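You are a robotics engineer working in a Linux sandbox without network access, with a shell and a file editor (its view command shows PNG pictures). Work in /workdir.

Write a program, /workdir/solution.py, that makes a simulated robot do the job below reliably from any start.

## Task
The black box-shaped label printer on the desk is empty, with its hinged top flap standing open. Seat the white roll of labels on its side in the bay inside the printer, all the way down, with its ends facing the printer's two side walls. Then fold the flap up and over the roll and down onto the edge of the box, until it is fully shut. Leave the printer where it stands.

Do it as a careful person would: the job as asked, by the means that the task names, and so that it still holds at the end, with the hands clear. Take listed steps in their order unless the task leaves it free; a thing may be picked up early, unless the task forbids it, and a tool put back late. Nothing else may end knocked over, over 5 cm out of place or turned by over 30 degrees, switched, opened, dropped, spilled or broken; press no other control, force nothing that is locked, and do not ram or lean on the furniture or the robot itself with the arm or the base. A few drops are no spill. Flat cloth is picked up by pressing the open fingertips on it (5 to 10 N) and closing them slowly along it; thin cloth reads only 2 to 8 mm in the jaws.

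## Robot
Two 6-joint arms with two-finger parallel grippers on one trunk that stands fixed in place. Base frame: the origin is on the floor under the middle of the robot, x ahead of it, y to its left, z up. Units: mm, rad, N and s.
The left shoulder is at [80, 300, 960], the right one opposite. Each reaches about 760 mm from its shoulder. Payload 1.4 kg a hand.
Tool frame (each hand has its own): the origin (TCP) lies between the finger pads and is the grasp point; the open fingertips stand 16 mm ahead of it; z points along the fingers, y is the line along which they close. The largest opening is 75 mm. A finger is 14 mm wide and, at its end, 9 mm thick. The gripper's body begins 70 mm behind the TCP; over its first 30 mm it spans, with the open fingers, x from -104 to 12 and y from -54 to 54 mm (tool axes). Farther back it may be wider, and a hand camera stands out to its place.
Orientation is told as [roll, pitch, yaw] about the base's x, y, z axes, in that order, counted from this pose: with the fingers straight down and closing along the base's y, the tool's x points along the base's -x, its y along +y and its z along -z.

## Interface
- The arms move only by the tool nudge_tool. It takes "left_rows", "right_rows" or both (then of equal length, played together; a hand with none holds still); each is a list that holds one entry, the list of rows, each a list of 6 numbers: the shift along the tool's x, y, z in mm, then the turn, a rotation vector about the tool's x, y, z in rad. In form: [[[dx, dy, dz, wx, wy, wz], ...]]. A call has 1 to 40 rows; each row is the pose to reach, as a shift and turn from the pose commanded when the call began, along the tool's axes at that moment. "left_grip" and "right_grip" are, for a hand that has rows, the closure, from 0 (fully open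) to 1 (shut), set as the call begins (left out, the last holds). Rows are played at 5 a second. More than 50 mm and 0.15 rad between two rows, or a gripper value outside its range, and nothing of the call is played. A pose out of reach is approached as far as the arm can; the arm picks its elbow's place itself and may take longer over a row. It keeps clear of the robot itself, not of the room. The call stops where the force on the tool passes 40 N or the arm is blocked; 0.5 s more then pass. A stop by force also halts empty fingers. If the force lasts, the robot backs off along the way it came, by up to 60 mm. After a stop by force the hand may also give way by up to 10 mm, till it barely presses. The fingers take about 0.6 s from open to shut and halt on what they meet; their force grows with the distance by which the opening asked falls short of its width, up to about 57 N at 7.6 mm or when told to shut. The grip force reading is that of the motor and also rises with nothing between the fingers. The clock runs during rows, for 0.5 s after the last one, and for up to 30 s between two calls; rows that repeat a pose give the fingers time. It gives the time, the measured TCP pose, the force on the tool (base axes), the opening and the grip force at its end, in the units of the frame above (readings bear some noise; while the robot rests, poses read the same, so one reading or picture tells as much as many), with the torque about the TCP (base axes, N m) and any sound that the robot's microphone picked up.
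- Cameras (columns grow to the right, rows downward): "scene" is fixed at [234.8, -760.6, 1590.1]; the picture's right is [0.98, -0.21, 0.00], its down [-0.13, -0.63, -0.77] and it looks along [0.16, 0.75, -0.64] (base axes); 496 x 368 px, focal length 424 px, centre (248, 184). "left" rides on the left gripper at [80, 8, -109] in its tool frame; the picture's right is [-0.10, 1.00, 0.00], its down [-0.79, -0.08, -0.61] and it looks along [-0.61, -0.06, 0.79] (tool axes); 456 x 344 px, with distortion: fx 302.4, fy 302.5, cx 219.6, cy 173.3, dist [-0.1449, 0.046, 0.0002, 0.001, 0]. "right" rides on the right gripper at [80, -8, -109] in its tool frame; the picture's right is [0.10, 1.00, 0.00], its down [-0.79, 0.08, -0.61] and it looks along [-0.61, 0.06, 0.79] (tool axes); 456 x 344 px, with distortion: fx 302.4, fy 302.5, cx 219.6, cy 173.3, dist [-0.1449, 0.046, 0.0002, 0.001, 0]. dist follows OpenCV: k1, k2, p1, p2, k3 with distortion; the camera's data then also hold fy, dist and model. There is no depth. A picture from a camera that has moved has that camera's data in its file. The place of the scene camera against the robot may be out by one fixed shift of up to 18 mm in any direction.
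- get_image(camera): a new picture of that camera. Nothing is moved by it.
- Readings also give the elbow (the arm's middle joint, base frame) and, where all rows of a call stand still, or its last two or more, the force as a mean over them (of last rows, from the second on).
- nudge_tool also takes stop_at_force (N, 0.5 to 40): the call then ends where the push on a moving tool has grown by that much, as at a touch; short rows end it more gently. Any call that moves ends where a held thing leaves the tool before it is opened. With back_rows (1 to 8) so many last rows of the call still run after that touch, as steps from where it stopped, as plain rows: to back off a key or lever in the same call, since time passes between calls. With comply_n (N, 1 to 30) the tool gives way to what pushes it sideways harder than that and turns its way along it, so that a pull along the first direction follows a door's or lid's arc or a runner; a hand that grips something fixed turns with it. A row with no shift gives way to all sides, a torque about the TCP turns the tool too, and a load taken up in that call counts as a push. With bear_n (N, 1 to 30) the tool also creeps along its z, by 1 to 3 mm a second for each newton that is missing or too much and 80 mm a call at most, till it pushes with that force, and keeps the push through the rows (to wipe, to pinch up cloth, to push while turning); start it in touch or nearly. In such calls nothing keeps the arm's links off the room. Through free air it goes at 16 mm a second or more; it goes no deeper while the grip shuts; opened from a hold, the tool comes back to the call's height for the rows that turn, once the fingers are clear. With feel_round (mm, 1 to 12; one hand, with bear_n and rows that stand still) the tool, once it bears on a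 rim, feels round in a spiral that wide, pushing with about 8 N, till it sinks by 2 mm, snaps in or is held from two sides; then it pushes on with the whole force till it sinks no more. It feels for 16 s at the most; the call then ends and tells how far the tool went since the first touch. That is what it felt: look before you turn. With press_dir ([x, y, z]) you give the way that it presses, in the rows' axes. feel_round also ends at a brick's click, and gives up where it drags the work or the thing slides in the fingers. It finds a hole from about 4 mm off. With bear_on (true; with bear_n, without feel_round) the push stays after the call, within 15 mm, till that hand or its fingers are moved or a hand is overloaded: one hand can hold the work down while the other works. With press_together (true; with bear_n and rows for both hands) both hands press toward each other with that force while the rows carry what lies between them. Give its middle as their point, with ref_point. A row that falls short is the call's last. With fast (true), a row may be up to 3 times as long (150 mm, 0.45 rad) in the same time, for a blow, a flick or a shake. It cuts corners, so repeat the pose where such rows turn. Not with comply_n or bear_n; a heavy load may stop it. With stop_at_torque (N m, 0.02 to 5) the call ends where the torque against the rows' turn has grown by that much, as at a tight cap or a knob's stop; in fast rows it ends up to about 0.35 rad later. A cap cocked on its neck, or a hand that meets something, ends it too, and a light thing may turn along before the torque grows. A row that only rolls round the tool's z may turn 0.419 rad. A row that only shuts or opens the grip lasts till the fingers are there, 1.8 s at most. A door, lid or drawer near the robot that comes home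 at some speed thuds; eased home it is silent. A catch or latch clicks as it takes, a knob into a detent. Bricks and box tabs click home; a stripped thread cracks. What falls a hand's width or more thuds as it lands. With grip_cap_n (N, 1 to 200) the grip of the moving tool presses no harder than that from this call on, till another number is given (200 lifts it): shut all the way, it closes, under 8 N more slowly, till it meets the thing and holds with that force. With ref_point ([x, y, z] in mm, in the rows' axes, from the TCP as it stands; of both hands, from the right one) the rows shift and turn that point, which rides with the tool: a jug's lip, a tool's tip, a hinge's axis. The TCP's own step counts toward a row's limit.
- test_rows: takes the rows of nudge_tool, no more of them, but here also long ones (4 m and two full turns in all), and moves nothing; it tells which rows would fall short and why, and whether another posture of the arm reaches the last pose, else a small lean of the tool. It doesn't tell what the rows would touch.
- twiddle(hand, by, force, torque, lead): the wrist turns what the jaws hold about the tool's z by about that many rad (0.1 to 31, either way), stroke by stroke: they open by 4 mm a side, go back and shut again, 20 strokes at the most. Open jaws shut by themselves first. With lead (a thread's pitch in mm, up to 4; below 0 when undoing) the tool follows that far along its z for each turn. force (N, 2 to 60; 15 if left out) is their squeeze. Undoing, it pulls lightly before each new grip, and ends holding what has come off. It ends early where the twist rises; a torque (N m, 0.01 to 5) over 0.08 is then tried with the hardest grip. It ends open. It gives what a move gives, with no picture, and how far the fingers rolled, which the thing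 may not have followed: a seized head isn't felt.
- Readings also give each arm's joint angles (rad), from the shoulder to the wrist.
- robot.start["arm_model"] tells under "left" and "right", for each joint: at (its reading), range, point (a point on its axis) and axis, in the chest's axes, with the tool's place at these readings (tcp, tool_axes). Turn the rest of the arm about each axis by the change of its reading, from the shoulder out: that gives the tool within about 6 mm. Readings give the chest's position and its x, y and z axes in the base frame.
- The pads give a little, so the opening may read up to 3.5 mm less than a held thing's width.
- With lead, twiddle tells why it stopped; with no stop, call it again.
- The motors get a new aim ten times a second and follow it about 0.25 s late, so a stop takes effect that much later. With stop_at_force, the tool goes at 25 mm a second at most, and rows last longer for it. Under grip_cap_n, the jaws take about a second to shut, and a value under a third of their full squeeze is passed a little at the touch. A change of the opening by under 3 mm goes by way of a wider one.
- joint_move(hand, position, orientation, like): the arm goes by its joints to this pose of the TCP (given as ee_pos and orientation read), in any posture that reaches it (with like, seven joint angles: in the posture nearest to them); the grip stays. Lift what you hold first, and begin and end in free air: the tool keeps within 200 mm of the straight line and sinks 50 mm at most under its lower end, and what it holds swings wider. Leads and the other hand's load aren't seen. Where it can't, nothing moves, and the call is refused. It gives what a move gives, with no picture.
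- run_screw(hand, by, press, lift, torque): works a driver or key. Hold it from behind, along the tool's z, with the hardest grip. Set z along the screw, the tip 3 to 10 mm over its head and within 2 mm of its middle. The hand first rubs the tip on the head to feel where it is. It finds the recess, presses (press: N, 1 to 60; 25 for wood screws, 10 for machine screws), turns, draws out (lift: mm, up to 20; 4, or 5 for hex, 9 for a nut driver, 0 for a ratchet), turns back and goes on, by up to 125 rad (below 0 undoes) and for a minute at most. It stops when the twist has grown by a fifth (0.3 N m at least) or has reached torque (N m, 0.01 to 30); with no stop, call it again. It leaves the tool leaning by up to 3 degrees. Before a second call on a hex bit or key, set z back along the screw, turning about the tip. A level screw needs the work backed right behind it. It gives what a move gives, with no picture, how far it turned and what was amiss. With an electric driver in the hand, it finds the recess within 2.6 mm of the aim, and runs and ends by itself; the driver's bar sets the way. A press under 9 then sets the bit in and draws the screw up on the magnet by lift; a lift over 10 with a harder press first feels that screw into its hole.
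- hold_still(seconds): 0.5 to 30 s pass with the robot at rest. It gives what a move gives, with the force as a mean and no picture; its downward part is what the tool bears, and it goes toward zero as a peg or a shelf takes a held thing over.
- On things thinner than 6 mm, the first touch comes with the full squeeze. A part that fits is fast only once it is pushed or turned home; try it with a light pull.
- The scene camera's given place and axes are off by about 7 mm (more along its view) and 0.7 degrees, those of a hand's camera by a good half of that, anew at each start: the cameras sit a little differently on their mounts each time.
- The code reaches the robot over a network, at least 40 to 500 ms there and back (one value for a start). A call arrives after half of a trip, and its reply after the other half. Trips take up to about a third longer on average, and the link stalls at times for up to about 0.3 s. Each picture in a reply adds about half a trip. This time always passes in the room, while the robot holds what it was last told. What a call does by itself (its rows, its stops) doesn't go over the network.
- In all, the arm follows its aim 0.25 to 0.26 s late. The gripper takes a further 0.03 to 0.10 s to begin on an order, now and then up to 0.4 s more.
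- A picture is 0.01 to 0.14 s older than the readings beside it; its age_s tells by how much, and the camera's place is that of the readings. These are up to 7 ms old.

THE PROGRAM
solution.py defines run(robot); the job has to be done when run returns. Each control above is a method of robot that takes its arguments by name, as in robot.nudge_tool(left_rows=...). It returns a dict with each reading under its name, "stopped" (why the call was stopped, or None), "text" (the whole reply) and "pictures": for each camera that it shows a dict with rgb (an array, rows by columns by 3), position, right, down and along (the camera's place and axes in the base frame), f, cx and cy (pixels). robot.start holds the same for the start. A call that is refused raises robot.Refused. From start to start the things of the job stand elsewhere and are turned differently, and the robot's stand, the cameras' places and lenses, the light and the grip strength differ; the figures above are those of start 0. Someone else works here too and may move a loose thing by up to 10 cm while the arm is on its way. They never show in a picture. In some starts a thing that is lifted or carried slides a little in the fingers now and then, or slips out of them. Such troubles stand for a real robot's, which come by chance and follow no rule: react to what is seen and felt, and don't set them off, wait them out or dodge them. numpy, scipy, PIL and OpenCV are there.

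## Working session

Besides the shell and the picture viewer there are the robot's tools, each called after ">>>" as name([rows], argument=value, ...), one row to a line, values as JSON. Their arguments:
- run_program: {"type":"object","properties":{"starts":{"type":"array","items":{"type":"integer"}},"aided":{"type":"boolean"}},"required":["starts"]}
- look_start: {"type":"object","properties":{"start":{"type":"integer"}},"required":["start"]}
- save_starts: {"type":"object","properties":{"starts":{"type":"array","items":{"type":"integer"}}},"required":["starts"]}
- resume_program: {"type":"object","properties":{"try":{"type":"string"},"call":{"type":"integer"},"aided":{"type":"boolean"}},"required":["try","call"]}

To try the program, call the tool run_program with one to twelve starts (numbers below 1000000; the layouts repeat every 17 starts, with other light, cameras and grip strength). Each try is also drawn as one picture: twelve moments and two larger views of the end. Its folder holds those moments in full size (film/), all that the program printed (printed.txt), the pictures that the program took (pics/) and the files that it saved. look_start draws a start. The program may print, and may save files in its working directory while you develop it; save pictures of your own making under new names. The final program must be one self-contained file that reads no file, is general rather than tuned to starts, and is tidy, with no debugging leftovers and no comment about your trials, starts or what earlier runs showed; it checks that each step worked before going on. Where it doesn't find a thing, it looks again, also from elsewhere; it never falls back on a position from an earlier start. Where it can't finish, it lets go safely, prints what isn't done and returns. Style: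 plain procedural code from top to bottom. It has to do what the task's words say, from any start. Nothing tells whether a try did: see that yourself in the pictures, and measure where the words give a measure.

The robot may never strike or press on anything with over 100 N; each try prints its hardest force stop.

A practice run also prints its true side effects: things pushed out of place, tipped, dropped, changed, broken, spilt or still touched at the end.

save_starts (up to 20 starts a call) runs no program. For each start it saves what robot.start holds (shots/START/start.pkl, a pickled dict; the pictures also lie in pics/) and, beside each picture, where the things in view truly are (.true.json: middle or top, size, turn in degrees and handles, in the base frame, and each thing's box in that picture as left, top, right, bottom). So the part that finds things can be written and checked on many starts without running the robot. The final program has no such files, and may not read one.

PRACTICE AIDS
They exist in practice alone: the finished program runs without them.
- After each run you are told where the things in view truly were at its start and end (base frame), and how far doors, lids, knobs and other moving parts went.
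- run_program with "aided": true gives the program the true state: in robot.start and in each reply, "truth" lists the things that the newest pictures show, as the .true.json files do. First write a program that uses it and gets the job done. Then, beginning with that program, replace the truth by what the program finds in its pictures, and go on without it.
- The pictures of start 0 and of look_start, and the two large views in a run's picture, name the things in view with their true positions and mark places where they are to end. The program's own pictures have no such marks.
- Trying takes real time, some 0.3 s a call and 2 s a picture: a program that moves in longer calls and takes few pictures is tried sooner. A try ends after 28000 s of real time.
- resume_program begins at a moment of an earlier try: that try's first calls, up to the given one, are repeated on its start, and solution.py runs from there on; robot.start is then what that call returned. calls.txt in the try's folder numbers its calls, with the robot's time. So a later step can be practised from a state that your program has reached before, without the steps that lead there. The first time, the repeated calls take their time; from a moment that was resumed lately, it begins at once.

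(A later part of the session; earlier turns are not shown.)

View /tmp/scene0.png

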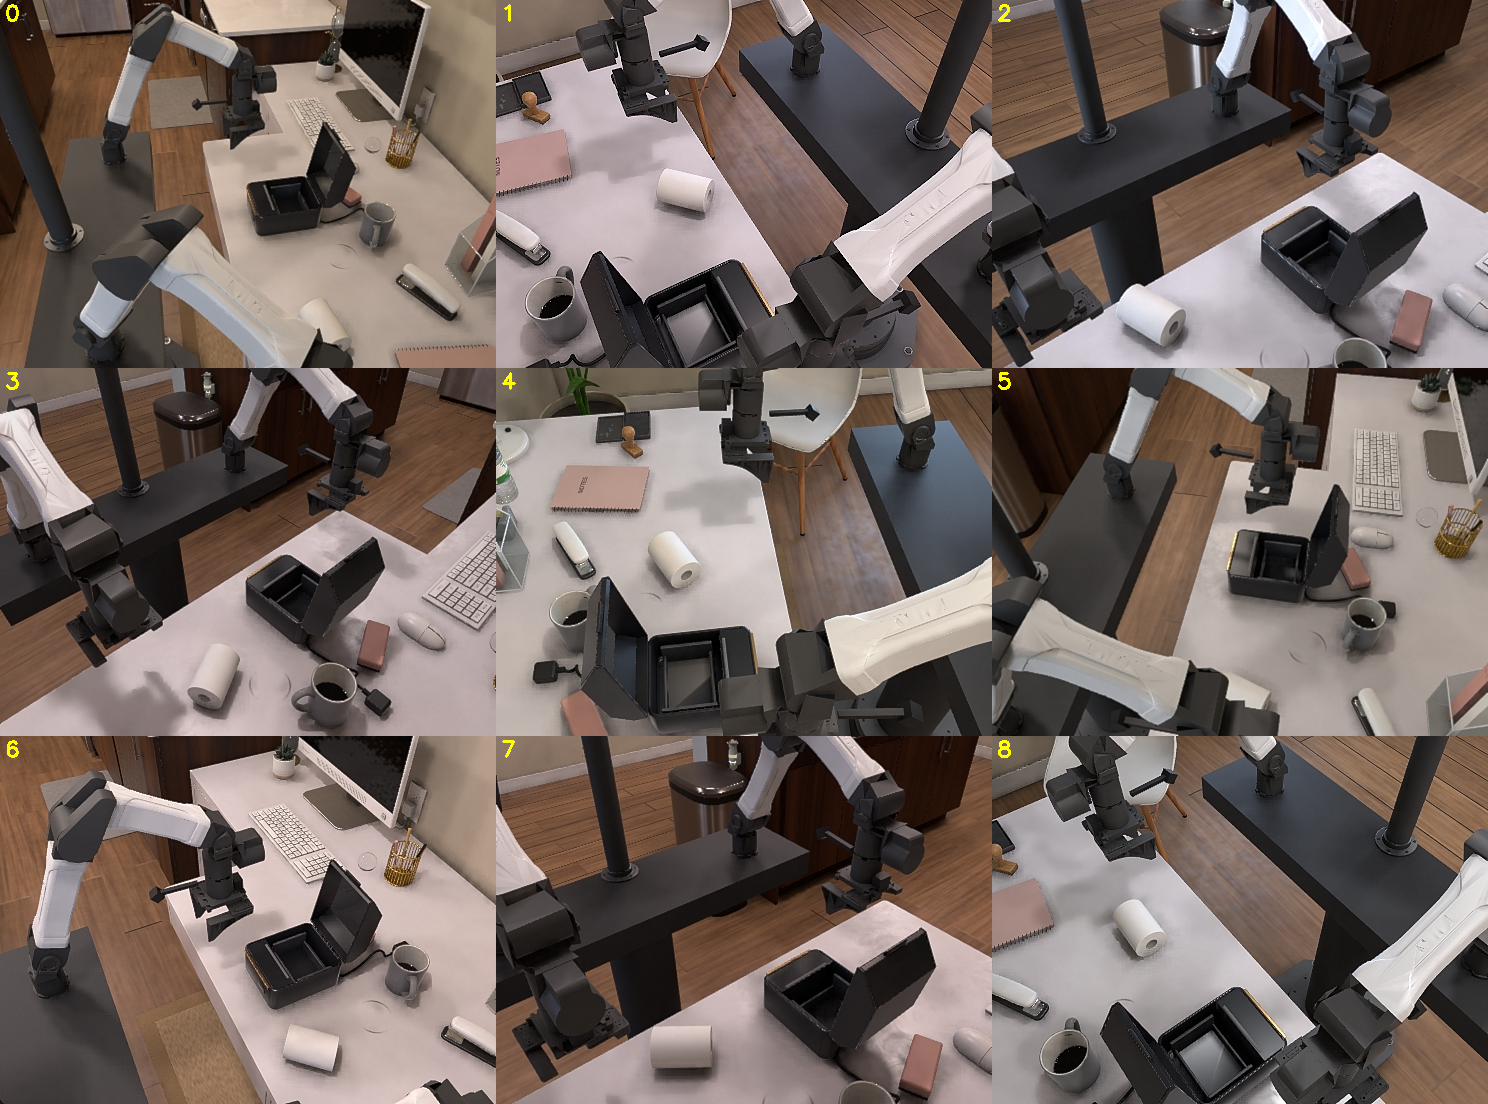

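View /tmp/scene1.png

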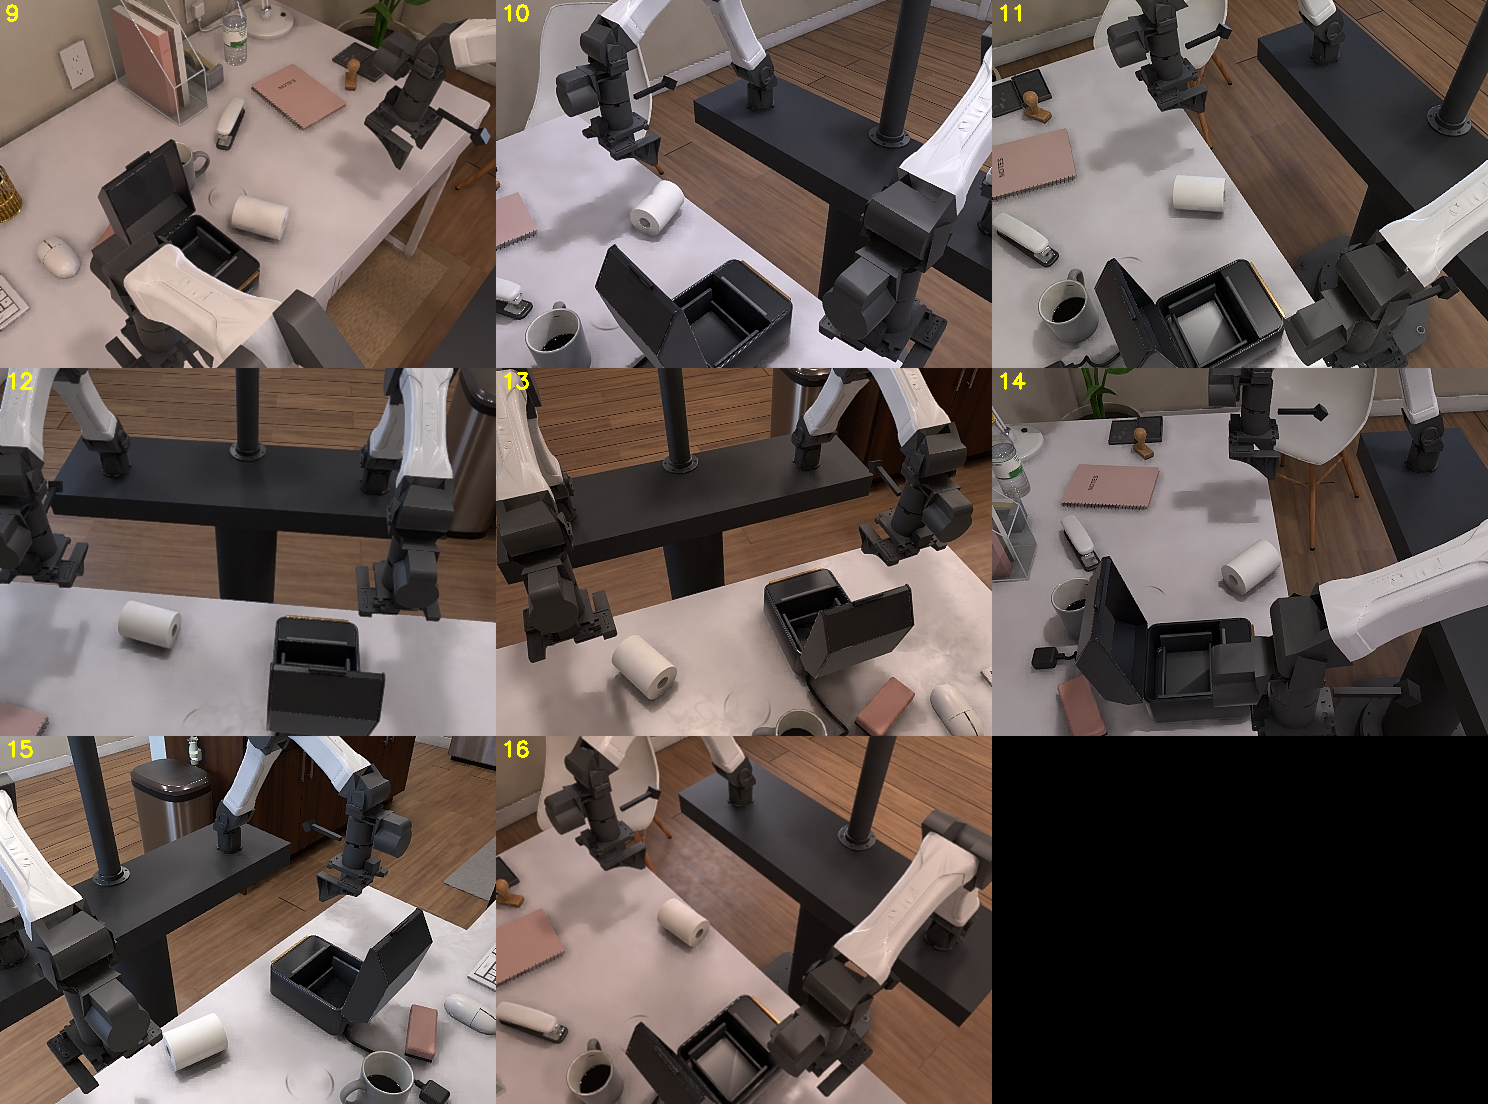

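```bash
mkdir -p /workdir/dev; cd /workdir; cat > dev/base0.py <<'E'
import numpy as np, cv2, pickle, time
from scipy.spatial.transform import Rotation as Rot
R0=np.diag([-1.,1.,-1.])
def rpy2R(o): return Rot.from_euler('xyz',o).as_matrix()@R0
def R2rpy(R): return Rot.from_matrix(R@R0).as_euler('xyz')
def pose(r,h): return np.array(r[h+'_ee_pos']), rpy2R(r[h+'_orientation'])
def rows_to(p0,Ra,p1,Rb,step=30,astep=0.1):
    d=Ra.T@(p1-p0); w=Rot.from_matrix(Ra.T@Rb).as_rotvec()
    n=int(max(1,np.ceil(np.linalg.norm(d)/step),np.ceil(np.linalg.norm(w)/astep)))
    return [[float(v) for v in np.r_[d,w]*(i+1)/n] for i in range(n)]
E
cat dev/base0.py > solution.py; cat >> solution.py <<'E'
def run(robot):
    r=robot.start
    print(r.keys())
    T={t['name']:t for t in r['truth']} if isinstance(r['truth'],list) else r['truth']
    print(T.keys())
    bay=np.array([535.,80,758])
    log=[]
    cp,cR=pose(r,'left')
    def go(p,o):
        nonlocal cp,cR
        p=np.array(p,float); R=rpy2R(o)
        rows=rows_to(cp,cR,p,R)
        print('test',robot.test_rows(left_rows=[rows])['text'])
        r=robot.nudge_tool(left_rows=[rows+[rows[-1]]*2])
        cp,cR=p,R
        print('GO',p,o,'->',r['left_ee_pos'],r['left_orientation'],r['left_wrist_force'],r['stopped'],list(r['pictures']))
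        log.append(r)
        return r
    r=go([397,300,1000],[0,0,0]); print(r['text']); print(r.keys())
    go([430,80,1000],[0,0,0])
    go([440,80,930],[0,0.3,0])
    go([440,80,880],[0,0.3,0])
    go([480,130,930],[0,0,-0.8])
    go([500,100,900],[0,-0.2,-1.57])
    go([500,40,900],[0,-0.2,-1.57])
    r=robot.get_image(camera='scene'); print(r['text'])
    pickle.dump(log,open('log.pkl','wb'))
E
```

```text
(no output)
```

>>> run_program(starts=[0], aided=true)

```text
start 0: the program ran to its end; ended at 14 s after 15 calls; force stops 0; side effects: none; picture: runs/003_start0/film.png
truly, at the start (base frame, mm): label roll middle [493.0, -307.0, 785.0], turned 100.0 degrees; label printer roll bay top [535.0, 80.0, 758.0], turned -90.0 degrees; label printer lid middle [643.0, 80.0, 906.0], turned to 100.0 degrees (shut 0.0, open 100.0); label printer middle [508.0, 80.0, 787.0], turned -90.0 degrees; middle desk drawer middle [500.0, 175.0, 654.0], slid to 0.0 (shut 0.0, open 320.0); right desk drawer middle [500.0, -454.0, 654.0], slid to 0.0 (shut 0.0, open 320.0); rubber stamp middle [650.0, -600.0, 789.0], turned -55.0 degrees; mouse middle [760.0, 240.0, 766.0], turned -90.0 degrees; whiteboard eraser middle [710.0, 125.0, 764.0], turned -66.0 degrees; ink pad middle [675.0, -700.0, 758.0], turned -90.0 degrees; label printer cord middle [682.0, 29.0, 760.0]; right mouse button middle [790.0, 227.0, 767.0], slid to -0.0 (shut 0.0, open 1.0); notebook middle [720.0, -460.0, 756.0], turned -99.0 degrees
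truly, at the end (base frame, mm): label roll middle [493.0, -307.0, 785.0], turned 100.0 degrees; label printer roll bay top [535.0, 80.0, 758.0], turned -90.0 degrees; label printer lid middle [643.0, 80.0, 906.0], turned to 100.0 degrees (shut 0.0, open 100.0); label printer middle [508.0, 80.0, 787.0], turned -90.0 degrees; right desk drawer middle [500.0, -454.0, 654.0], slid to 0.0 (shut 0.0, open 320.0); middle desk drawer middle [500.0, 175.0, 654.0], slid to 0.0 (shut 0.0, open 320.0); whiteboard eraser middle [710.0, 125.0, 764.0], turned -66.0 degrees; label printer cord middle [682.0, 29.0, 760.0]; mouse middle [760.0, 240.0, 766.0], turned -90.0 degrees; rubber stamp middle [650.0, -600.0, 789.0], turned -55.0 degrees; right mouse button middle [790.0, 227.0, 767.0], slid to -0.0 (shut 0.0, open 1.0); mug middle [720.0, -70.0, 797.0], turned -120.0 degrees; ink pad middle [675.0, -700.0, 758.0], turned -90.0 degrees; notebook middle [720.0, -460.0, 756.0], turned -99.0 degrees
truly, parts that move: label printer lid turns from 0 (shut) to 100 (open) degrees: 100 at the start, 100 to 100 on the way, 100 at the end; middle desk drawer slides from 0 (shut) to 320 (open) mm: 0 at the start, 0 to 0 on the way, 0 at the end; right desk drawer slides from 0 (shut) to 320 (open) mm: 0 at the start, 0 to 0 on the way, 0 at the end; right mouse button slides from 0 (shut) to 1 (open) mm: -0 at the start, -0 to -0 on the way, -0 at the end; number pad end key slides from 0 (shut) to 2 (open) mm: -0 at the start, -0 to -0 on the way, -0 at the end; number pad home key slides from 0 (shut) to 2 (open) mm: -0 at the start, -0 to -0 on the way, -0 at the end
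orce: [-3.4, 0.2, -2.9]
left_mean force: [-4.43, 0.26, -2.32]
left_torque: [-0.03, -0.02, -0.04]
left_grip_width: 75.1
left_grip_force: 0.1
left_joint angles: [-0.002, 0.438, 0.0, 1.218, 1.492, 1.566, -0.005]
left_elbow: [190.4, 303.1, 1198.4]
right_ee_pos: [306.0, -556.9, 886.9]
right_orientation: [-0.017, 0.0, -0.002]
right_wrist_force: [0.6, -0.1, -0.7]
right_mean force: [-0.03, 0.23, -0.09]
right_torque: [0.02, 0.01, -0.02]
right_grip_width: 75.0
right_grip_force: 0.1
right_joint angles: [-0.719, 0.48, 0.0, 1.6, 1.051, 1.583, -0.717]
right_elbow: [167.9, -394.5, 1194.8]
left joints allow a turn about the tool's z of: [2.094, -2.094]
chest position: [0.1, -0.1, 960.2]
chest axes: [[1.0, 0.0, 0.0], [0.0, 1.0, 0.0], [0.0, 0.0, 1.0]]
dict_keys(['stopped', 'text', 'time_s', 'left_ee_pos', 'left_orientation', 'left_wrist_force', 'left_mean force', 'left_torque', 'left_grip_width', 'left_grip_force', 'left_joint angles', 'left_elbow', 'right_ee_pos', 'right_orientation', 'right_wrist_force', 'right_mean force', 'right_torque', 'right_grip_width', 'right_grip_force', 'right_joint angles', 'right_elbow', "left joints allow a turn about the tool's z of", 'chest position', 'chest axes', 'truth', 'pictures'])
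test left hand would fall short: row 4, 5, 6, 7, 8 (row 4: joint 4 at its end (1 is at the shoulder); short by 18.0 mm and 0.0 rad; no clear posture reaches the last pose from here; it does with the tool turned by [0.0, -0.262, 0.0] rad about the base axes)
GO [ 430.   80. 1000.] [0, 0, 0] -> [408.1, 208.4, 999.0] [-0.007, -0.007, -0.005] [-4.2, 1.8, -1.6] None []
test left hand would fall short: row 1, 2, 3 (row 1: joint 4 at its end (1 is at the shoulder); short by 10.0 mm and 0.052 rad; no clear posture reaches the last pose from here; it does with the tool turned by [0.175, -0.192, -0.052] rad about the base axes)
GO [440.  80. 930.] [0, 0.3, 0] -> [408.8, 208.9, 986.3] [0.0, 0.034, -0.001] [-3.9, 0.7, -0.8] None []
test every row is in reach
GO [440.  80. 880.] [0, 0.3, 0] -> [423.4, 205.9, 940.3] [-0.002, 0.023, 0.0] [0.2, -0.5, 1.9] None []
test every row is in reach
GO [480. 130. 930.] [0, 0, -0.8] -> [448.9, 256.9, 992.6] [0.185, -0.173, -0.808] [-1.1, -0.2, -1.5] None []
test every row is in reach
GO [500. 100. 900.] [0, -0.2, -1.57] -> [476.9, 229.6, 971.7] [0.263, -0.196, -1.613] [2.3, -0.7, 1.6] None []
test every row is in reach
GO [500.  40. 900.] [0, -0.2, -1.57] -> [476.0, 170.0, 972.0] [0.269, -0.204, -1.627] [-3.7, 1.9, -1.7] None []
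taken
```

```bash
cd /workdir; ls runs/003_start0 runs/003_start0/*; cat runs/003_start0/calls.txt | cut -c1-200; head -c 1500 runs/003_start0/printed.txt
cat > dev/kin.py <<'E'
import numpy as np, pickle
from scipy.spatial.transform import Rotation as Rot
from base0 import *
def fk(m,q,chest=np.array([0,0,960.])):
    R=np.eye(3); t=np.zeros(3); P=[];A=[]
    for i in range(7):
        a=np.array(m['axis'][i]); p=np.array(m['point'][i])
        P.append(R@p+t+chest); A.append(R@a)
        if np.linalg.norm(a)<.5: continue
        Ri=Rot.from_rotvec(a/np.linalg.norm(a)*(q[i]-m['at'][i])).as_matrix()
        t=t+R@(p-Ri@p); R=R@Ri
    return R@np.array(m['tcp'])+t+chest, R@np.array(m['tool_axes']).T, np.array(P),np.array(A)
def ik(m,p,R,q0=None,margin=0.03):
    q=np.array(m['at'] if q0 is None else q0,float); lo,hi=np.array(m['range']).T
    lo=lo+margin; hi=hi-margin; lo[2]=hi[2]=0
    for it in range(80):
        pp,RR,P,A=fk(m,q)
        e=np.r_[p-pp,200*Rot.from_matrix(R@RR.T).as_rotvec()]
        if np.linalg.norm(e)<.3: break
        J=np.vstack([np.cross(A,pp-P).T,200*A.T])
        dq=J.T@np.linalg.solve(J@J.T+25*np.eye(6),e)
        dq*=min(1,0.3/np.abs(dq).max())
        q=np.clip(q+dq,lo,hi)
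    return q,np.linalg.norm(e)
E
cat > /tmp/a.py <<'E'
import sys; sys.path.insert(0,'/workdir/dev')
from kin import *
d=pickle.load(open('/workdir/shots/1/start.pkl','rb'))
M=d['arm_model']
log=pickle.load(open('/workdir/runs/003_start0/log.pkl','rb'))
for r in log:
    p,R,_,_=fk(M['left'],r['left_joint angles']); pp,RR=pose(r,'left')
    print(np.round(p-pp,1),np.round(Rot.from_matrix(R@RR.T).as_rotvec(),3),r['left_joint angles'])
for yaw in (-1.57,1.57):
  for bay in [(485,130),(535,80),(535,180),(585,130),(585,180)]:
    for z in (800,850,900):
        s=''
        for pitch in (0,-.1,-.2,-.3,-.4,-.5,-.6):
            R=Rot.from_rotvec([0,pitch,0]).as_matrix()@rpy2R([0,0,yaw])
            q,e=ik(M['left'],np.array([*bay,z]),R)
            s+=f' {e:5.0f}'
        print(yaw,bay,z,s,np.round(q,2))
E
python3 /tmp/a.py
```

```text
runs/003_start0/calls.txt
runs/003_start0/film.png
runs/003_start0/log.pkl
runs/003_start0/printed.txt
runs/003_start0/solution.py

runs/003_start0:
calls.txt
film
film.png
log.pkl
pics
printed.txt
solution.py

runs/003_start0/film:
00_0s.png
01_0s.png
02_6s.png
03_6s.png
04_6s.png
05_12s.png
06_12s.png
07_14s.png
08_14s.png
09_14s.png
10_14s.png
11_14s.png

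runs/003_start0/pics:
000_left.json
000_left.png
000_right.json
000_right.png
000_scene.json
000_scene.png
017_scene.json
017_scene.png
1 0.2 s test_rows
2 2.0 s nudge_tool
3 2.2 s test_rows
4 3.6 s nudge_tool
5 3.8 s test_rows
6 4.6 s nudge_tool
7 4.8 s test_rows
8 6.2 s nudge_tool
9 6.3 s test_rows
10 9.2 s nudge_tool
11 9.3 s test_rows
12 12.0 s nudge_tool
13 12.1 s test_rows
14 13.8 s nudge_tool
15 13.9 s get_image
dict_keys(['stopped', 'text', 'time_s', 'left_ee_pos', 'left_orientation', 'left_wrist_force', 'left_torque', 'left_grip_width', 'left_grip_force', 'left_joint angles', 'left_elbow', 'right_ee_pos', 'right_orientation', 'right_wrist_force', 'right_torque', 'right_grip_width', 'right_grip_force', 'right_joint angles', 'right_elbow', 'chest position', 'chest axes', 'truth', 'pictures', 'arm_model'])
dict_keys(['label roll', 'label printer roll bay', 'label printer lid', 'label printer', 'middle desk drawer', 'right desk drawer', 'rubber stamp', 'mouse', 'whiteboard eraser', 'ink pad', 'label printer cord', 'right mouse button', 'notebook'])
test every row is in reach
GO [ 397.  300. 1000.] [0, 0, 0] -> [395.6, 300.0, 997.8] [-0.005, 0.009, -0.002] [-3.4, 0.2, -2.9] None []
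time_s: 2.0
left_ee_pos: [395.6, 300.0, 997.8]
left_orientation: [-0.005, 0.009, -0.002]
left_wrist_force: [-3.4, 0.2, -2.9]
left_mean force: [-4.43, 0.26, -2.32]
left_torque: [-0.03, -0.02, -0.04]
left_grip_width: 75.1
left_grip_force: 0.1
left_joint angles: [-0.002, 0.438, 0.0, 1.218, 1.492, 1.566, -0.005]
left_elbow: [190.4, 303.1, 1198.4]
right_ee_pos: [306.0, -556.9, 886.9]
right_orientation: [-0.017, 0.0, -0.002]
right_wrist_force: [0.6, -0.1, -0.7]
right_mean force: [-0.03, 0.23, -0.09]
right_torque: [0.02, 0.01, -0.02]
right_grip_width: 75.0
right_grip_force: 0.1
right_joint angles: [-0.719, 0.48, 0.0, 1.6, 1.051, 1.583, -0.717]
right_elbow: [167.9, -394.5, 1194.8]
left joints allow a turn about the t[0.  0.  0.3] [ 0.    -0.003 -0.001] [-0.002, 0.438, 0.0, 1.218, 1.492, 1.566, -0.005]
[-0.5 -0.3  0.2] [ 0.001  0.001 -0.001] [0.229, 0.531, 0.0, 1.072, 1.531, 1.566, 0.223]
[0.1 0.  0.1] [ 0.    -0.002 -0.001] [0.225, 0.569, 0.0, 1.072, 1.532, 1.564, 0.223]
[-0.1  0.5  0.1] [0. 0. 0.] [0.223, 0.609, 0.0, 1.19, 1.365, 1.564, 0.223]
[ 0.2 -0.1  0.5] [ 0.    -0.003 -0.   ] [0.197, 0.37, 0.0, 1.333, 1.189, 1.625, -0.602]
[ 0.  -0.3 -0.3] [-0.    -0.001 -0.   ] [0.213, 0.339, 0.0, 1.475, 1.031, 1.429, -1.353]
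[-0.5  0.2 -0.4] [0.    0.002 0.003] [0.356, 0.391, 0.0, 1.405, 1.028, 1.463, -1.223]
-1.57 (485, 130) 800      0     0     0     0     0     0     0 [ 0.57  0.62  0.    1.94  0.05  1.88 -1.08]
-1.57 (485, 130) 850      0     0     0     0     0     0     0 [ 0.57  0.5   0.    1.89  0.22  1.88 -1.08]
-1.57 (485, 130) 900      0     0     0     0     0     0     0 [ 0.57  0.41  0.    1.81  0.4   1.88 -1.08]
-1.57 (535, 80) 800     11     0     0     0     0     0     0 [ 0.61  0.83  0.    1.55  0.25  1.9  -1.05]
-1.57 (535, 80) 850     22     2     0     0     0     0     0 [ 0.61  0.74  0.    1.5   0.39  1.9  -1.05]
-1.57 (535, 80) 900     48    28     0     0     0     0     0 [ 0.61  0.67  0.    1.4   0.56  1.9  -1.05]
-1.57 (535, 180) 800      0     0     0     0     0     0     0 [ 0.41  0.68  0.    1.85  0.05  1.8  -1.23]
-1.57 (535, 180) 850      0     0     0     0     0     0     0 [ 0.41  0.56  0.    1.8   0.21  1.8  -1.23]
-1.57 (535, 180) 900     40     0     0     0     0     0     0 [ 0.41  0.48  0.    1.72  0.39  1.8  -1.23]
-1.57 (585, 130) 800     32    12     0     0     0     0     0 [ 0.46  0.89  0.    1.45  0.25  1.82 -1.18]
-1.57 (585, 130) 850     31    20     2     0     0     0     0 [ 0.46  0.8   0.    1.4   0.4   1.82 -1.18]
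-1.57 (585, 130) 900     45    27    12     0     0     0     0 [ 0.46  0.73  0.    1.3   0.56  1.82 -1.18]
-1.57 (585, 180) 800     14     0     0     0     0     0     0 [ 0.36  0.82  0.    1.59  0.17  1.77 -1.27]
-1.57 (585, 180) 850     22     6     0     0     0     0     0 [ 0.36  0.72  0.    1.54  0.31  1.77 -1.27]
-1.57 (585, 180) 900     46    24     0     0     0     0     0 [ 0.36  0.65  0.    1.45  0.47  1.77 -1.27]
1.57 (485, 130) 800      0     0     0     0     0     0     0 [ 0.36  0.51  0.    2.16 -0.09  1.77  1.87]
1.57 (485, 130) 850      0     0     0     0     0     0     0 [0.36 0.37 0.   2.11 0.09 1.77 1.87]
1.57 (485, 130) 900      0     0     0     0     0     0     0 [0.36 0.27 0.   2.02 0.29 1.77 1.87]
1.57 (535, 80) 800      0     0     0     0     0     0     0 [0.43 0.69 0.   1.82 0.07 1.81 1.93]
1.57 (535, 80) 850      0     0     0     0     0     0     0 [0.43 0.58 0.   1.77 0.23 1.81 1.93]
1.57 (535, 80) 900     31     0     0     0     0     0     0 [0.43 0.5  0.   1.69 0.4  1.81 1.93]
1.57 (535, 180) 800      0     0     0     0     0     0     0 [ 0.2   0.6   0.    2.   -0.05  1.68  1.73]
1.57 (535, 180) 850      0     0     0     0     0     0     0 [0.2  0.48 0.   1.95 0.12 1.68 1.73]
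1.57 (535, 180) 900      0     0     0     0     0     0     0 [0.2  0.38 0.   1.86 0.31 1.68 1.73]
1.57 (585, 130) 800      7     0     0     0     0     0     0 [0.28 0.78 0.   1.67 0.12 1.73 1.81]
1.57 (585, 130) 850     37     0     0     0     0     0     0 [0.28 0.67 0.   1.62 0.27 1.73 1.81]
1.57 (585, 130) 900     33    32     0     0     0     0     0 [0.28 0.6  0.   1.53 0.43 1.73 1.81]
1.57 (585, 180) 800      0     0     0     0     0     0     0 [0.17 0.74 0.   1.74 0.07 1.67 1.71]
1.57 (585, 180) 850     43     0     0     0     0     0     0 [0.17 0.64 0.   1.69 0.22 1.67 1.71]
1.57 (585, 180) 900     36     7     0     0     0     0     0 [0.17 0.56 0.   1.6  0.39 1.67 1.71]
```

```bash
cd /workdir; cat dev/base0.py > solution.py; cat >> solution.py <<'E'
def tilt(yaw,pitch,roll=0): return Rot.from_rotvec([roll,0,0]).as_matrix()@Rot.from_rotvec([0,pitch,0]).as_matrix()@rpy2R([0,0,yaw])
def run(robot):
    r=robot.start
    log=[]
    C={h:pose(r,h) for h in('left','right')}
    def go(h,p,R,pic=True):
        p=np.array(p,float)
        rows=rows_to(*C[h],p,R)
        t=robot.test_rows(**{h+'_rows':[rows]})['text']
        if 'every row' not in t: print('SKIP',p,t); return
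        r=robot.nudge_tool(**{h+'_rows':[rows+[rows[-1]]*2]})
        C[h]=p,R
        print('GO',p,'->',r[h+'_ee_pos'],r[h+'_orientation'],r[h+'_wrist_force'],r['stopped'])
        if pic:
            r=robot.get_image(camera=h); log.append(r)
        return r
    go('left',[380,300,960],tilt(0,0),False)
    go('left',[380,80,950],tilt(0,0))
    go('left',[420,80,890],tilt(0,0))
    go('left',[450,80,860],tilt(0,0.15))
    go('left',[450,80,930],tilt(0,-0.2),False)
    go('left',[510,80,920],tilt(1.57,-0.3))
    go('left',[530,80,870],tilt(1.57,-0.25))
    go('left',[510,80,920],tilt(1.57,-0.3),False)
    go('left',[510,80,920],tilt(-1.57,-0.3))
    go('left',[530,80,870],tilt(-1.57,-0.25))
    go('left',[530,180,870],tilt(-1.57,-0.25))
    go('left',[530,260,850],tilt(-1.57,-0.25,-0.3))
    go('left',[400,300,900],tilt(0,0),False)
    go('right',[330,-400,950],tilt(0,0))
    go('right',[400,-250,950],tilt(0.3,-0.1))
    go('right',[480,-130,900],tilt(1.3,-0.1,0.2))
    go('right',[510,-60,870],tilt(1.57,-0.2,0.3))
    r=robot.get_image(camera='scene'); log.append(r)
    pickle.dump(log,open('log.pkl','wb'))
E
```

```text
(no output)
```

>>> run_program(starts=[0], aided=true)

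```text
start 0: the program ran to its end; ended at 46 s after 46 calls; force stops 0; side effects: none; picture: runs/004_start0/film.png
truly, at the start (base frame, mm): label roll middle [493.0, -307.0, 785.0], turned 100.0 degrees; label printer roll bay top [535.0, 80.0, 758.0], turned -90.0 degrees; label printer lid middle [643.0, 80.0, 906.0], turned to 100.0 degrees (shut 0.0, open 100.0); label printer middle [508.0, 80.0, 787.0], turned -90.0 degrees; middle desk drawer middle [500.0, 175.0, 654.0], slid to 0.0 (shut 0.0, open 320.0); right desk drawer middle [500.0, -454.0, 654.0], slid to 0.0 (shut 0.0, open 320.0); rubber stamp middle [650.0, -600.0, 789.0], turned -55.0 degrees; mouse middle [760.0, 240.0, 766.0], turned -90.0 degrees; whiteboard eraser middle [710.0, 125.0, 764.0], turned -66.0 degrees; ink pad middle [675.0, -700.0, 758.0], turned -90.0 degrees; label printer cord middle [682.0, 29.0, 760.0]; right mouse button middle [790.0, 227.0, 767.0], slid to -0.0 (shut 0.0, open 1.0); notebook middle [720.0, -460.0, 756.0], turned -99.0 degrees
truly, at the end (base frame, mm): label roll middle [493.0, -307.0, 785.0], turned 100.0 degrees; label printer roll bay top [535.0, 80.0, 758.0], turned -90.0 degrees; label printer lid middle [643.0, 80.0, 906.0], turned to 100.0 degrees (shut 0.0, open 100.0); label printer middle [508.0, 80.0, 787.0], turned -90.0 degrees; label printer cord middle [682.0, 29.0, 760.0]; mug middle [720.0, -70.0, 797.0], turned -120.0 degrees; middle desk drawer middle [500.0, 175.0, 654.0], slid to 0.0 (shut 0.0, open 320.0); whiteboard eraser middle [710.0, 125.0, 764.0], turned -66.0 degrees; label printer plug middle [790.0, 20.0, 762.0], turned -90.0 degrees; stapler arm middle [766.0, -261.0, 791.0], turned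 to -0.0 degrees (shut 0.0, open 9.0); stapler middle [765.0, -260.0, 766.0], turned -62.0 degrees; mouse middle [760.0, 240.0, 766.0], turned -90.0 degrees; right mouse button middle [790.0, 227.0, 767.0], slid to -0.0 (shut 0.0, open 1.0); right desk drawer middle [500.0, -454.0, 654.0], slid to 0.0 (shut 0.0, open 320.0)
truly, parts that move: label printer lid turns from 0 (shut) to 100 (open) degrees: 100 at the start, 100 to 100 on the way, 100 at the end; middle desk drawer slides from 0 (shut) to 320 (open) mm: 0 at the start, 0 to 0 on the way, 0 at the end; right desk drawer slides from 0 (shut) to 320 (open) mm: 0 at the start, 0 to 0 on the way, 0 at the end; right mouse button slides from 0 (shut) to 1 (open) mm: -0 at the start, -0 to -0 on the way, -0 at the end; label feed button slides from 0 (shut) to 2 (open) mm: -0 at the start, -0 to -0 on the way, -0 at the end; number pad clear key slides from 0 (shut) to 2 (open) mm: -0 at the start, -0 to -0 on the way, -0 at the end; number pad zero key slides from 0 (shut) to 2 (open) mm: -0 at the start, -0 to -0 on the way, -0 at the end; number pad two key slides from 0 (shut) to 2 (open) mm: -0 at the start, -0 to -0 on the way, -0 at the end
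GO [380. 300. 960.] -> [378.5, 300.7, 955.0] [-0.005, 0.014, 0.0] [-0.4, -0.2, -2.2] None
GO [380.  80. 950.] -> [380.1, 80.2, 954.1] [-0.014, -0.004, -0.003] [-4.7, 3.7, -1.2] None
GO [420.  80. 890.] -> [417.1, 80.6, 894.5] [-0.009, 0.004, 0.002] [-6.4, 2.1, -1.4] None
SKIP [450.  80. 860.] left hand would fall short: row 2 (row 2: joint 4 at its end (1 is at the shoulder); short by 6.0 mm and 0.017 rad; no clear posture reaches the last pose from here; it does with the tool turned by [-0.262, 0.0, 0.035] rad about the base axes)
GO [450.  80. 930.] -> [447.0, 81.2, 922.0] [0.005, -0.178, 0.007] [1.2, 0.4, -1.6] None
GO [510.  80. 920.] -> [509.4, 79.3, 914.1] [-0.288, -0.005, 1.564] [4.9, -2.0, -0.1] None
GO [530.  80. 870.] -> [527.3, 80.9, 870.9] [-0.25, -0.007, 1.571] [-5.5, 2.0, -0.2] None
GO [510.  80. 920.] -> [513.4, 80.5, 915.8] [-0.295, 0.003, 1.567] [4.8, -1.9, 0.4] None
GO [510.  80. 920.] -> [510.5, 80.9, 913.7] [0.288, 0.002, -1.564] [6.7, -3.5, 0.3] None
GO [530.  80. 870.] -> [529.5, 80.8, 874.8] [0.258, 0.002, -1.565] [-6.6, 3.0, -1.4] None
GO [530. 180. 870.] -> [530.6, 180.7, 863.9] [0.239, 0.01, -1.566] [5.5, -1.1, 0.0] None
GO [530. 260. 850.] -> [530.3, 260.1, 844.6] [0.237, -0.295, -1.559] [4.7, -0.4, -0.2] None
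GO [400. 300. 900.] -> [399.8, 297.9, 895.4] [-0.002, 0.009, -0.007] [2.9, -0.4, -0.4] None
GO [ 330. -400.  950.] -> [326.4, -400.7, 946.0] [0.007, 0.017, 0.007] [0.2, -0.2, -2.4] None
GO [ 400. -250.  950.] -> [399.4, -249.0, 950.7] [-0.023, -0.1, 0.307] [-2.9, -1.3, -1.1] None
GO [ 480. -130.  900.] -> [479.4, -134.4, 901.3] [-0.043, -0.218, 1.286] [-4.5, -3.2, -1.5] None
GO [510. -60. 870.] -> [508.5, -62.8, 872.5] [-0.202, -0.297, 1.564] [-4.0, -1.8, 0.7] None
```

```bash
cd /workdir; ls runs/004_start0/pics; cat > dev/sheet.py <<'E'
import sys,cv2,numpy as np,os
def sheet(files,out,cols=3,gamma=1.0,rot=False,scale=1):
    ims=[]
    for f in files:
        im=cv2.imread(f) if isinstance(f,str) else f
        if rot and isinstance(f,str) and 'scene' not in f: im=im[::-1,::-1]
        im=(255*(im/255.)**gamma).astype(np.uint8)
        im=cv2.resize(im,(int(456*scale),int(344*scale)),interpolation=cv2.INTER_CUBIC if scale>=1 else cv2.INTER_AREA)
        if isinstance(f,str): cv2.putText(im,os.path.basename(f)[:-4],(5,15),0,0.5,(0,255,255),1)
        ims.append(im)
    while len(ims)%cols: ims.append(np.zeros_like(ims[0]))
    cv2.imwrite(out,np.vstack([np.hstack(ims[i:i+cols]) for i in range(0,len(ims),cols)]))
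if __name__=='__main__':
    sheet(sys.argv[5:],sys.argv[1],int(sys.argv[2]),float(sys.argv[3]),True,float(sys.argv[4]))
E
python3 dev/sheet.py /tmp/s.png 3 0.55 1 $(ls runs/004_start0/pics/*.png | grep -v 000_ | head -12)
```

```text
000_left.json
000_left.png
000_right.json
000_right.png
000_scene.json
000_scene.png
005_left.json
005_left.png
009_left.json
009_left.png
016_left.json
016_left.png
019_left.json
019_left.png
025_left.json
025_left.png
028_left.json
028_left.png
031_left.json
031_left.png
035_left.json
035_left.png
041_right.json
041_right.png
044_right.json
044_right.png
048_right.json
048_right.png
051_right.json
051_right.png
052_scene.json
052_scene.png
```

View /tmp/s.png

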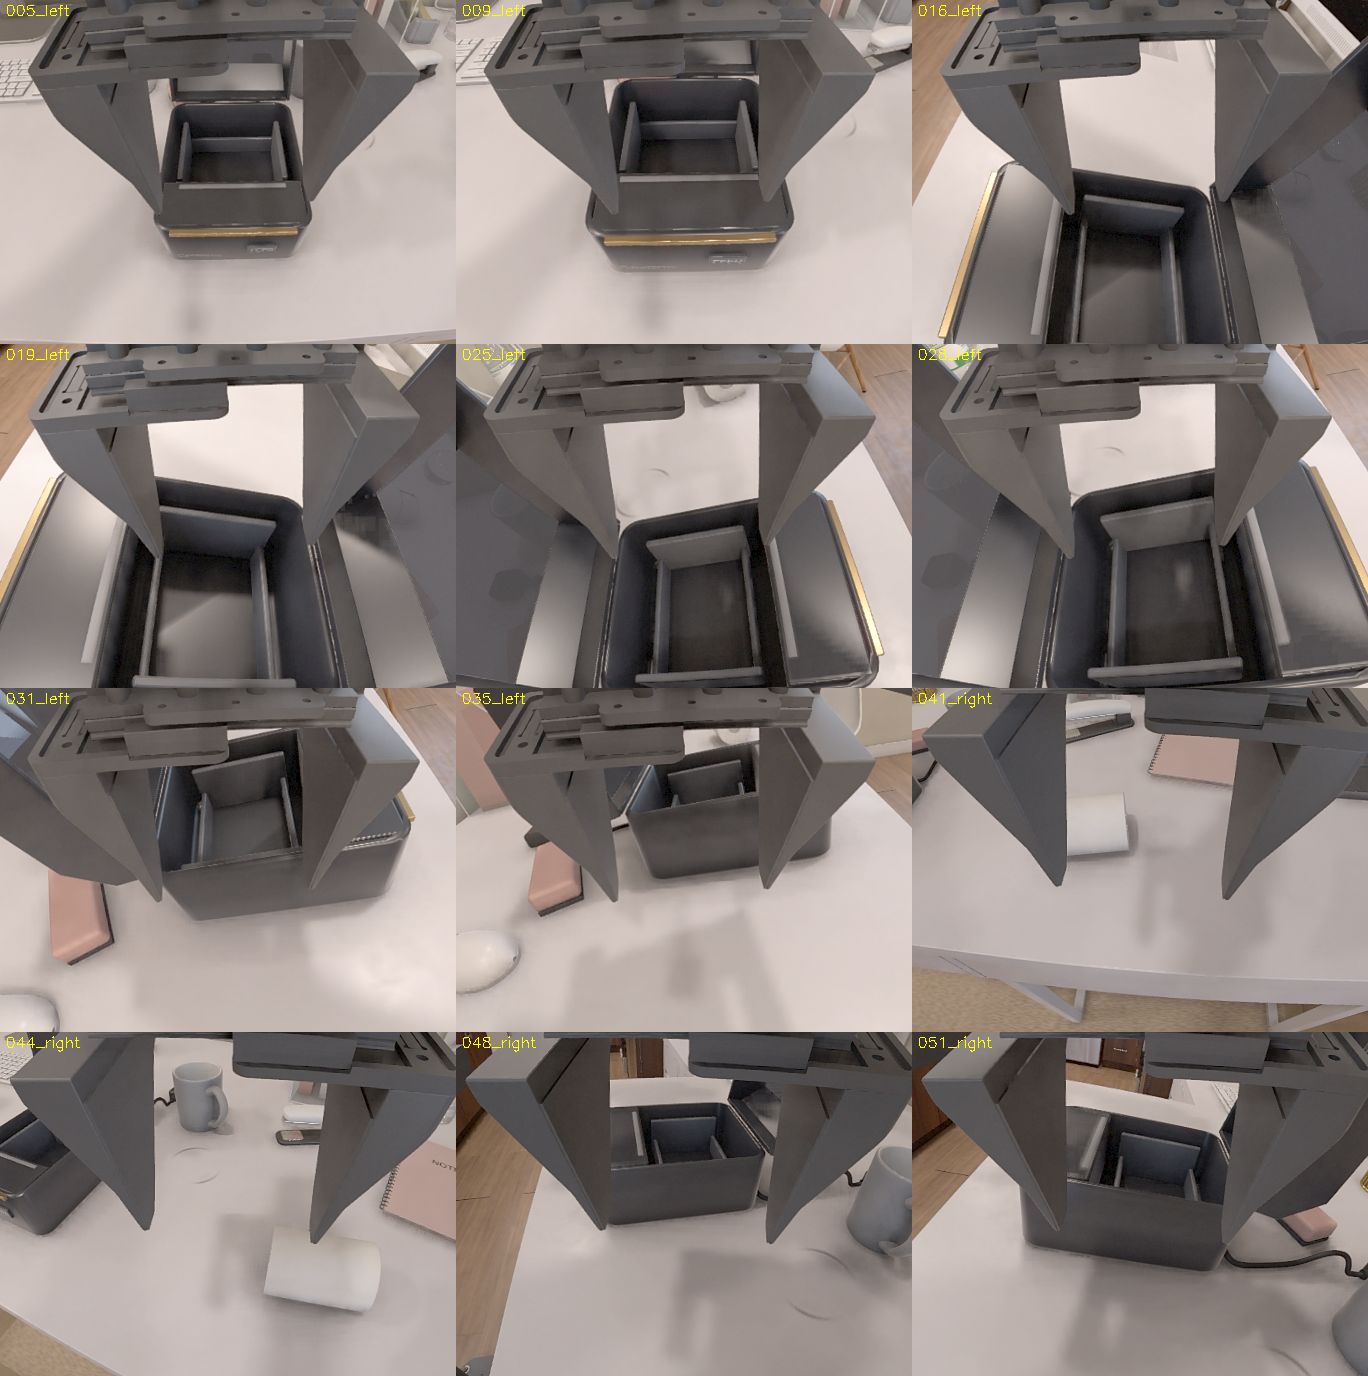

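```bash
cd /workdir; cat > dev/zoom.py <<'E'
import sys,cv2,numpy as np
def zoom(f,x0,y0,x1,y1,s=3,gamma=0.55,grid=20):
    im=cv2.imread(f) if isinstance(f,str) else f
    im=(255*(im/255.)**gamma).astype(np.uint8)[y0:y1,x0:x1]
    im=cv2.resize(im,None,fx=s,fy=s,interpolation=cv2.INTER_CUBIC)
    for x in range((x0+grid-1)//grid*grid,x1,grid):
        X=int((x-x0+.5)*s); cv2.line(im,(X,0),(X,8),(0,255,255),1); cv2.putText(im,str(x),(X-10,20),0,0.35,(0,255,255),1)
        for y in range((y0+grid-1)//grid*grid,y1,grid): cv2.circle(im,(X,int((y-y0+.5)*s)),1,(0,255,255),-1)
    for y in range((y0+grid-1)//grid*grid,y1,grid):
        Y=int((y-y0+.5)*s); cv2.line(im,(0,Y),(8,Y),(0,255,255),1); cv2.putText(im,str(y),(10,Y+4),0,0.35,(0,255,255),1)
    return im
if __name__=='__main__':
    cv2.imwrite(sys.argv[2],zoom(sys.argv[1],*map(int,sys.argv[3:8])))
E
python3 dev/zoom.py runs/004_start0/pics/028_left.png /tmp/z1.png 0 0 456 344 3
python3 dev/zoom.py runs/004_start0/pics/009_left.png /tmp/z2.png 100 60 350 320 4; cat runs/004_start0/pics/028_left.json runs/004_start0/pics/009_left.json; python3 -c "
import pickle
l=pickle.load(open('runs/004_start0/log.pkl','rb'))
print(l[0].keys(), l[0]['text']); 
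for t in l[1]['truth']: print(t)
"
```

```text
{"position": [508.6, 161.2, 982.2], "right": [0.963, -0.0931, 0.2531], "down": [-0.2264, -0.789, 0.5712], "along": [0.1464, -0.6073, -0.7808], "f": 302.4, "cx": 219.6, "cy": 173.3, "fy": 302.5, "dist": [-0.1449, 0.046, 0.0002, 0.001, 0], "model": "radial", "age_s": 0.022}{"position": [337.0, 89.8, 1003.2], "right": [0.0948, 0.9954, -0.008], "down": [0.7891, -0.0702, 0.6102], "along": [0.6069, -0.0642, -0.7922], "f": 302.4, "cx": 219.6, "cy": 173.3, "fy": 302.5, "dist": [-0.1449, 0.046, 0.0002, 0.001, 0], "model": "radial", "age_s": 0.054}dict_keys(['stopped', 'text', 'taken', 'truth', 'pictures']) taken
{'name': 'label roll', 'centre': [493.0, -307.0, 785.0], 'size': [100.0, 70.0, 70.0], 'yaw': 100.0, 'tilt': 0, 'foot_top_z': [750.0, 820.0]}
{'name': 'label printer roll bay', 'top': [535.0, 80.0, 758.0], 'size': [106.0, 76.0], 'yaw': -90.0}
{'name': 'label printer lid', 'centre': [643.0, 80.0, 906.0], 'handles': [[637.0, 80.0, 1005.0]], 'moves': 'turns', 'axis': [0.0, 1.0, 0.0], 'pivot': [598.0, 80.0, 826.0], 'now': 100.0, 'shut_open': [0.0, 100.0]}
{'name': 'label feed button', 'centre': [418.0, 52.0, 790.0], 'handles': [[416.0, 52.0, 790.0]], 'moves': 'slides', 'axis': [1.0, 0.0, 0.0], 'now': -0.0, 'shut_open': [0.0, 2.0]}
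{'name': 'label printer', 'centre': [508.0, 80.0, 787.0], 'size': [150.0, 184.0, 75.0], 'yaw': -90.0, 'tilt': 0, 'foot_top_z': [750.0, 825.0]}
{'name': 'middle desk drawer', 'centre': [500.0, 175.0, 654.0], 'handles': [[347.0, 175.0, 614.0]], 'moves': 'slides', 'axis': [-1.0, 0.0, 0.0], 'now': 0.0, 'shut_open': [0.0, 320.0]}
{'name': 'label printer cord', 'centre': [682.0, 29.0, 760.0], 'corners': [[760.0, 20.0, 764.0], [760.0, 20.0, 764.0], [601.0, 40.0, 770.0], [608.0, 25.0, 758.0]], 'top_z': 778.0}
{'name': 'right desk drawer', 'centre': [500.0, -454.0, 654.0], 'handles': [[347.0, -454.0, 614.0]], 'moves': 'slides', 'axis': [-1.0, 0.0, 0.0], 'now': 0.0, 'shut_open': [0.0, 320.0]}
{'name': 'whiteboard eraser', 'centre': [710.0, 125.0, 764.0], 'size': [112.0, 50.0, 28.0], 'yaw': -66.0, 'tilt': 0, 'foot_top_z': [750.0, 778.0]}
{'name': 'mug', 'centre': [720.0, -70.0, 797.0], 'size': [116.0, 78.0, 95.0], 'yaw': -120.0, 'tilt': 0, 'foot_top_z': [750.0, 845.0], 'handles': [[693.0, -116.0, 805.0]]}
{'name': 'rubber stamp', 'centre': [650.0, -600.0, 789.0], 'size': [62.0, 32.0, 78.0], 'yaw': -55.0, 'tilt': 0, 'foot_top_z': [750.0, 828.0], 'handles': [[650.0, -600.0, 811.0]]}
{'name': 'ink pad', 'centre': [675.0, -700.0, 758.0], 'size': [110.0, 144.0, 16.0], 'yaw': -90.0, 'tilt': 0, 'foot_top_z': [750.0, 766.0]}
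{'name': 'right mouse button', 'centre': [790.0, 227.0, 767.0], 'handles': [[786.0, 220.0, 772.0]], 'moves': 'slides', 'axis': [0.0, 0.0, -1.0], 'now': -0.0, 'shut_open': [0.0, 1.0]}
{'name': 'notebook', 'centre': [720.0, -460.0, 756.0], 'size': [155.0, 210.0, 13.0], 'yaw': -99.0, 'tilt': 0, 'foot_top_z': [750.0, 763.0]}
```

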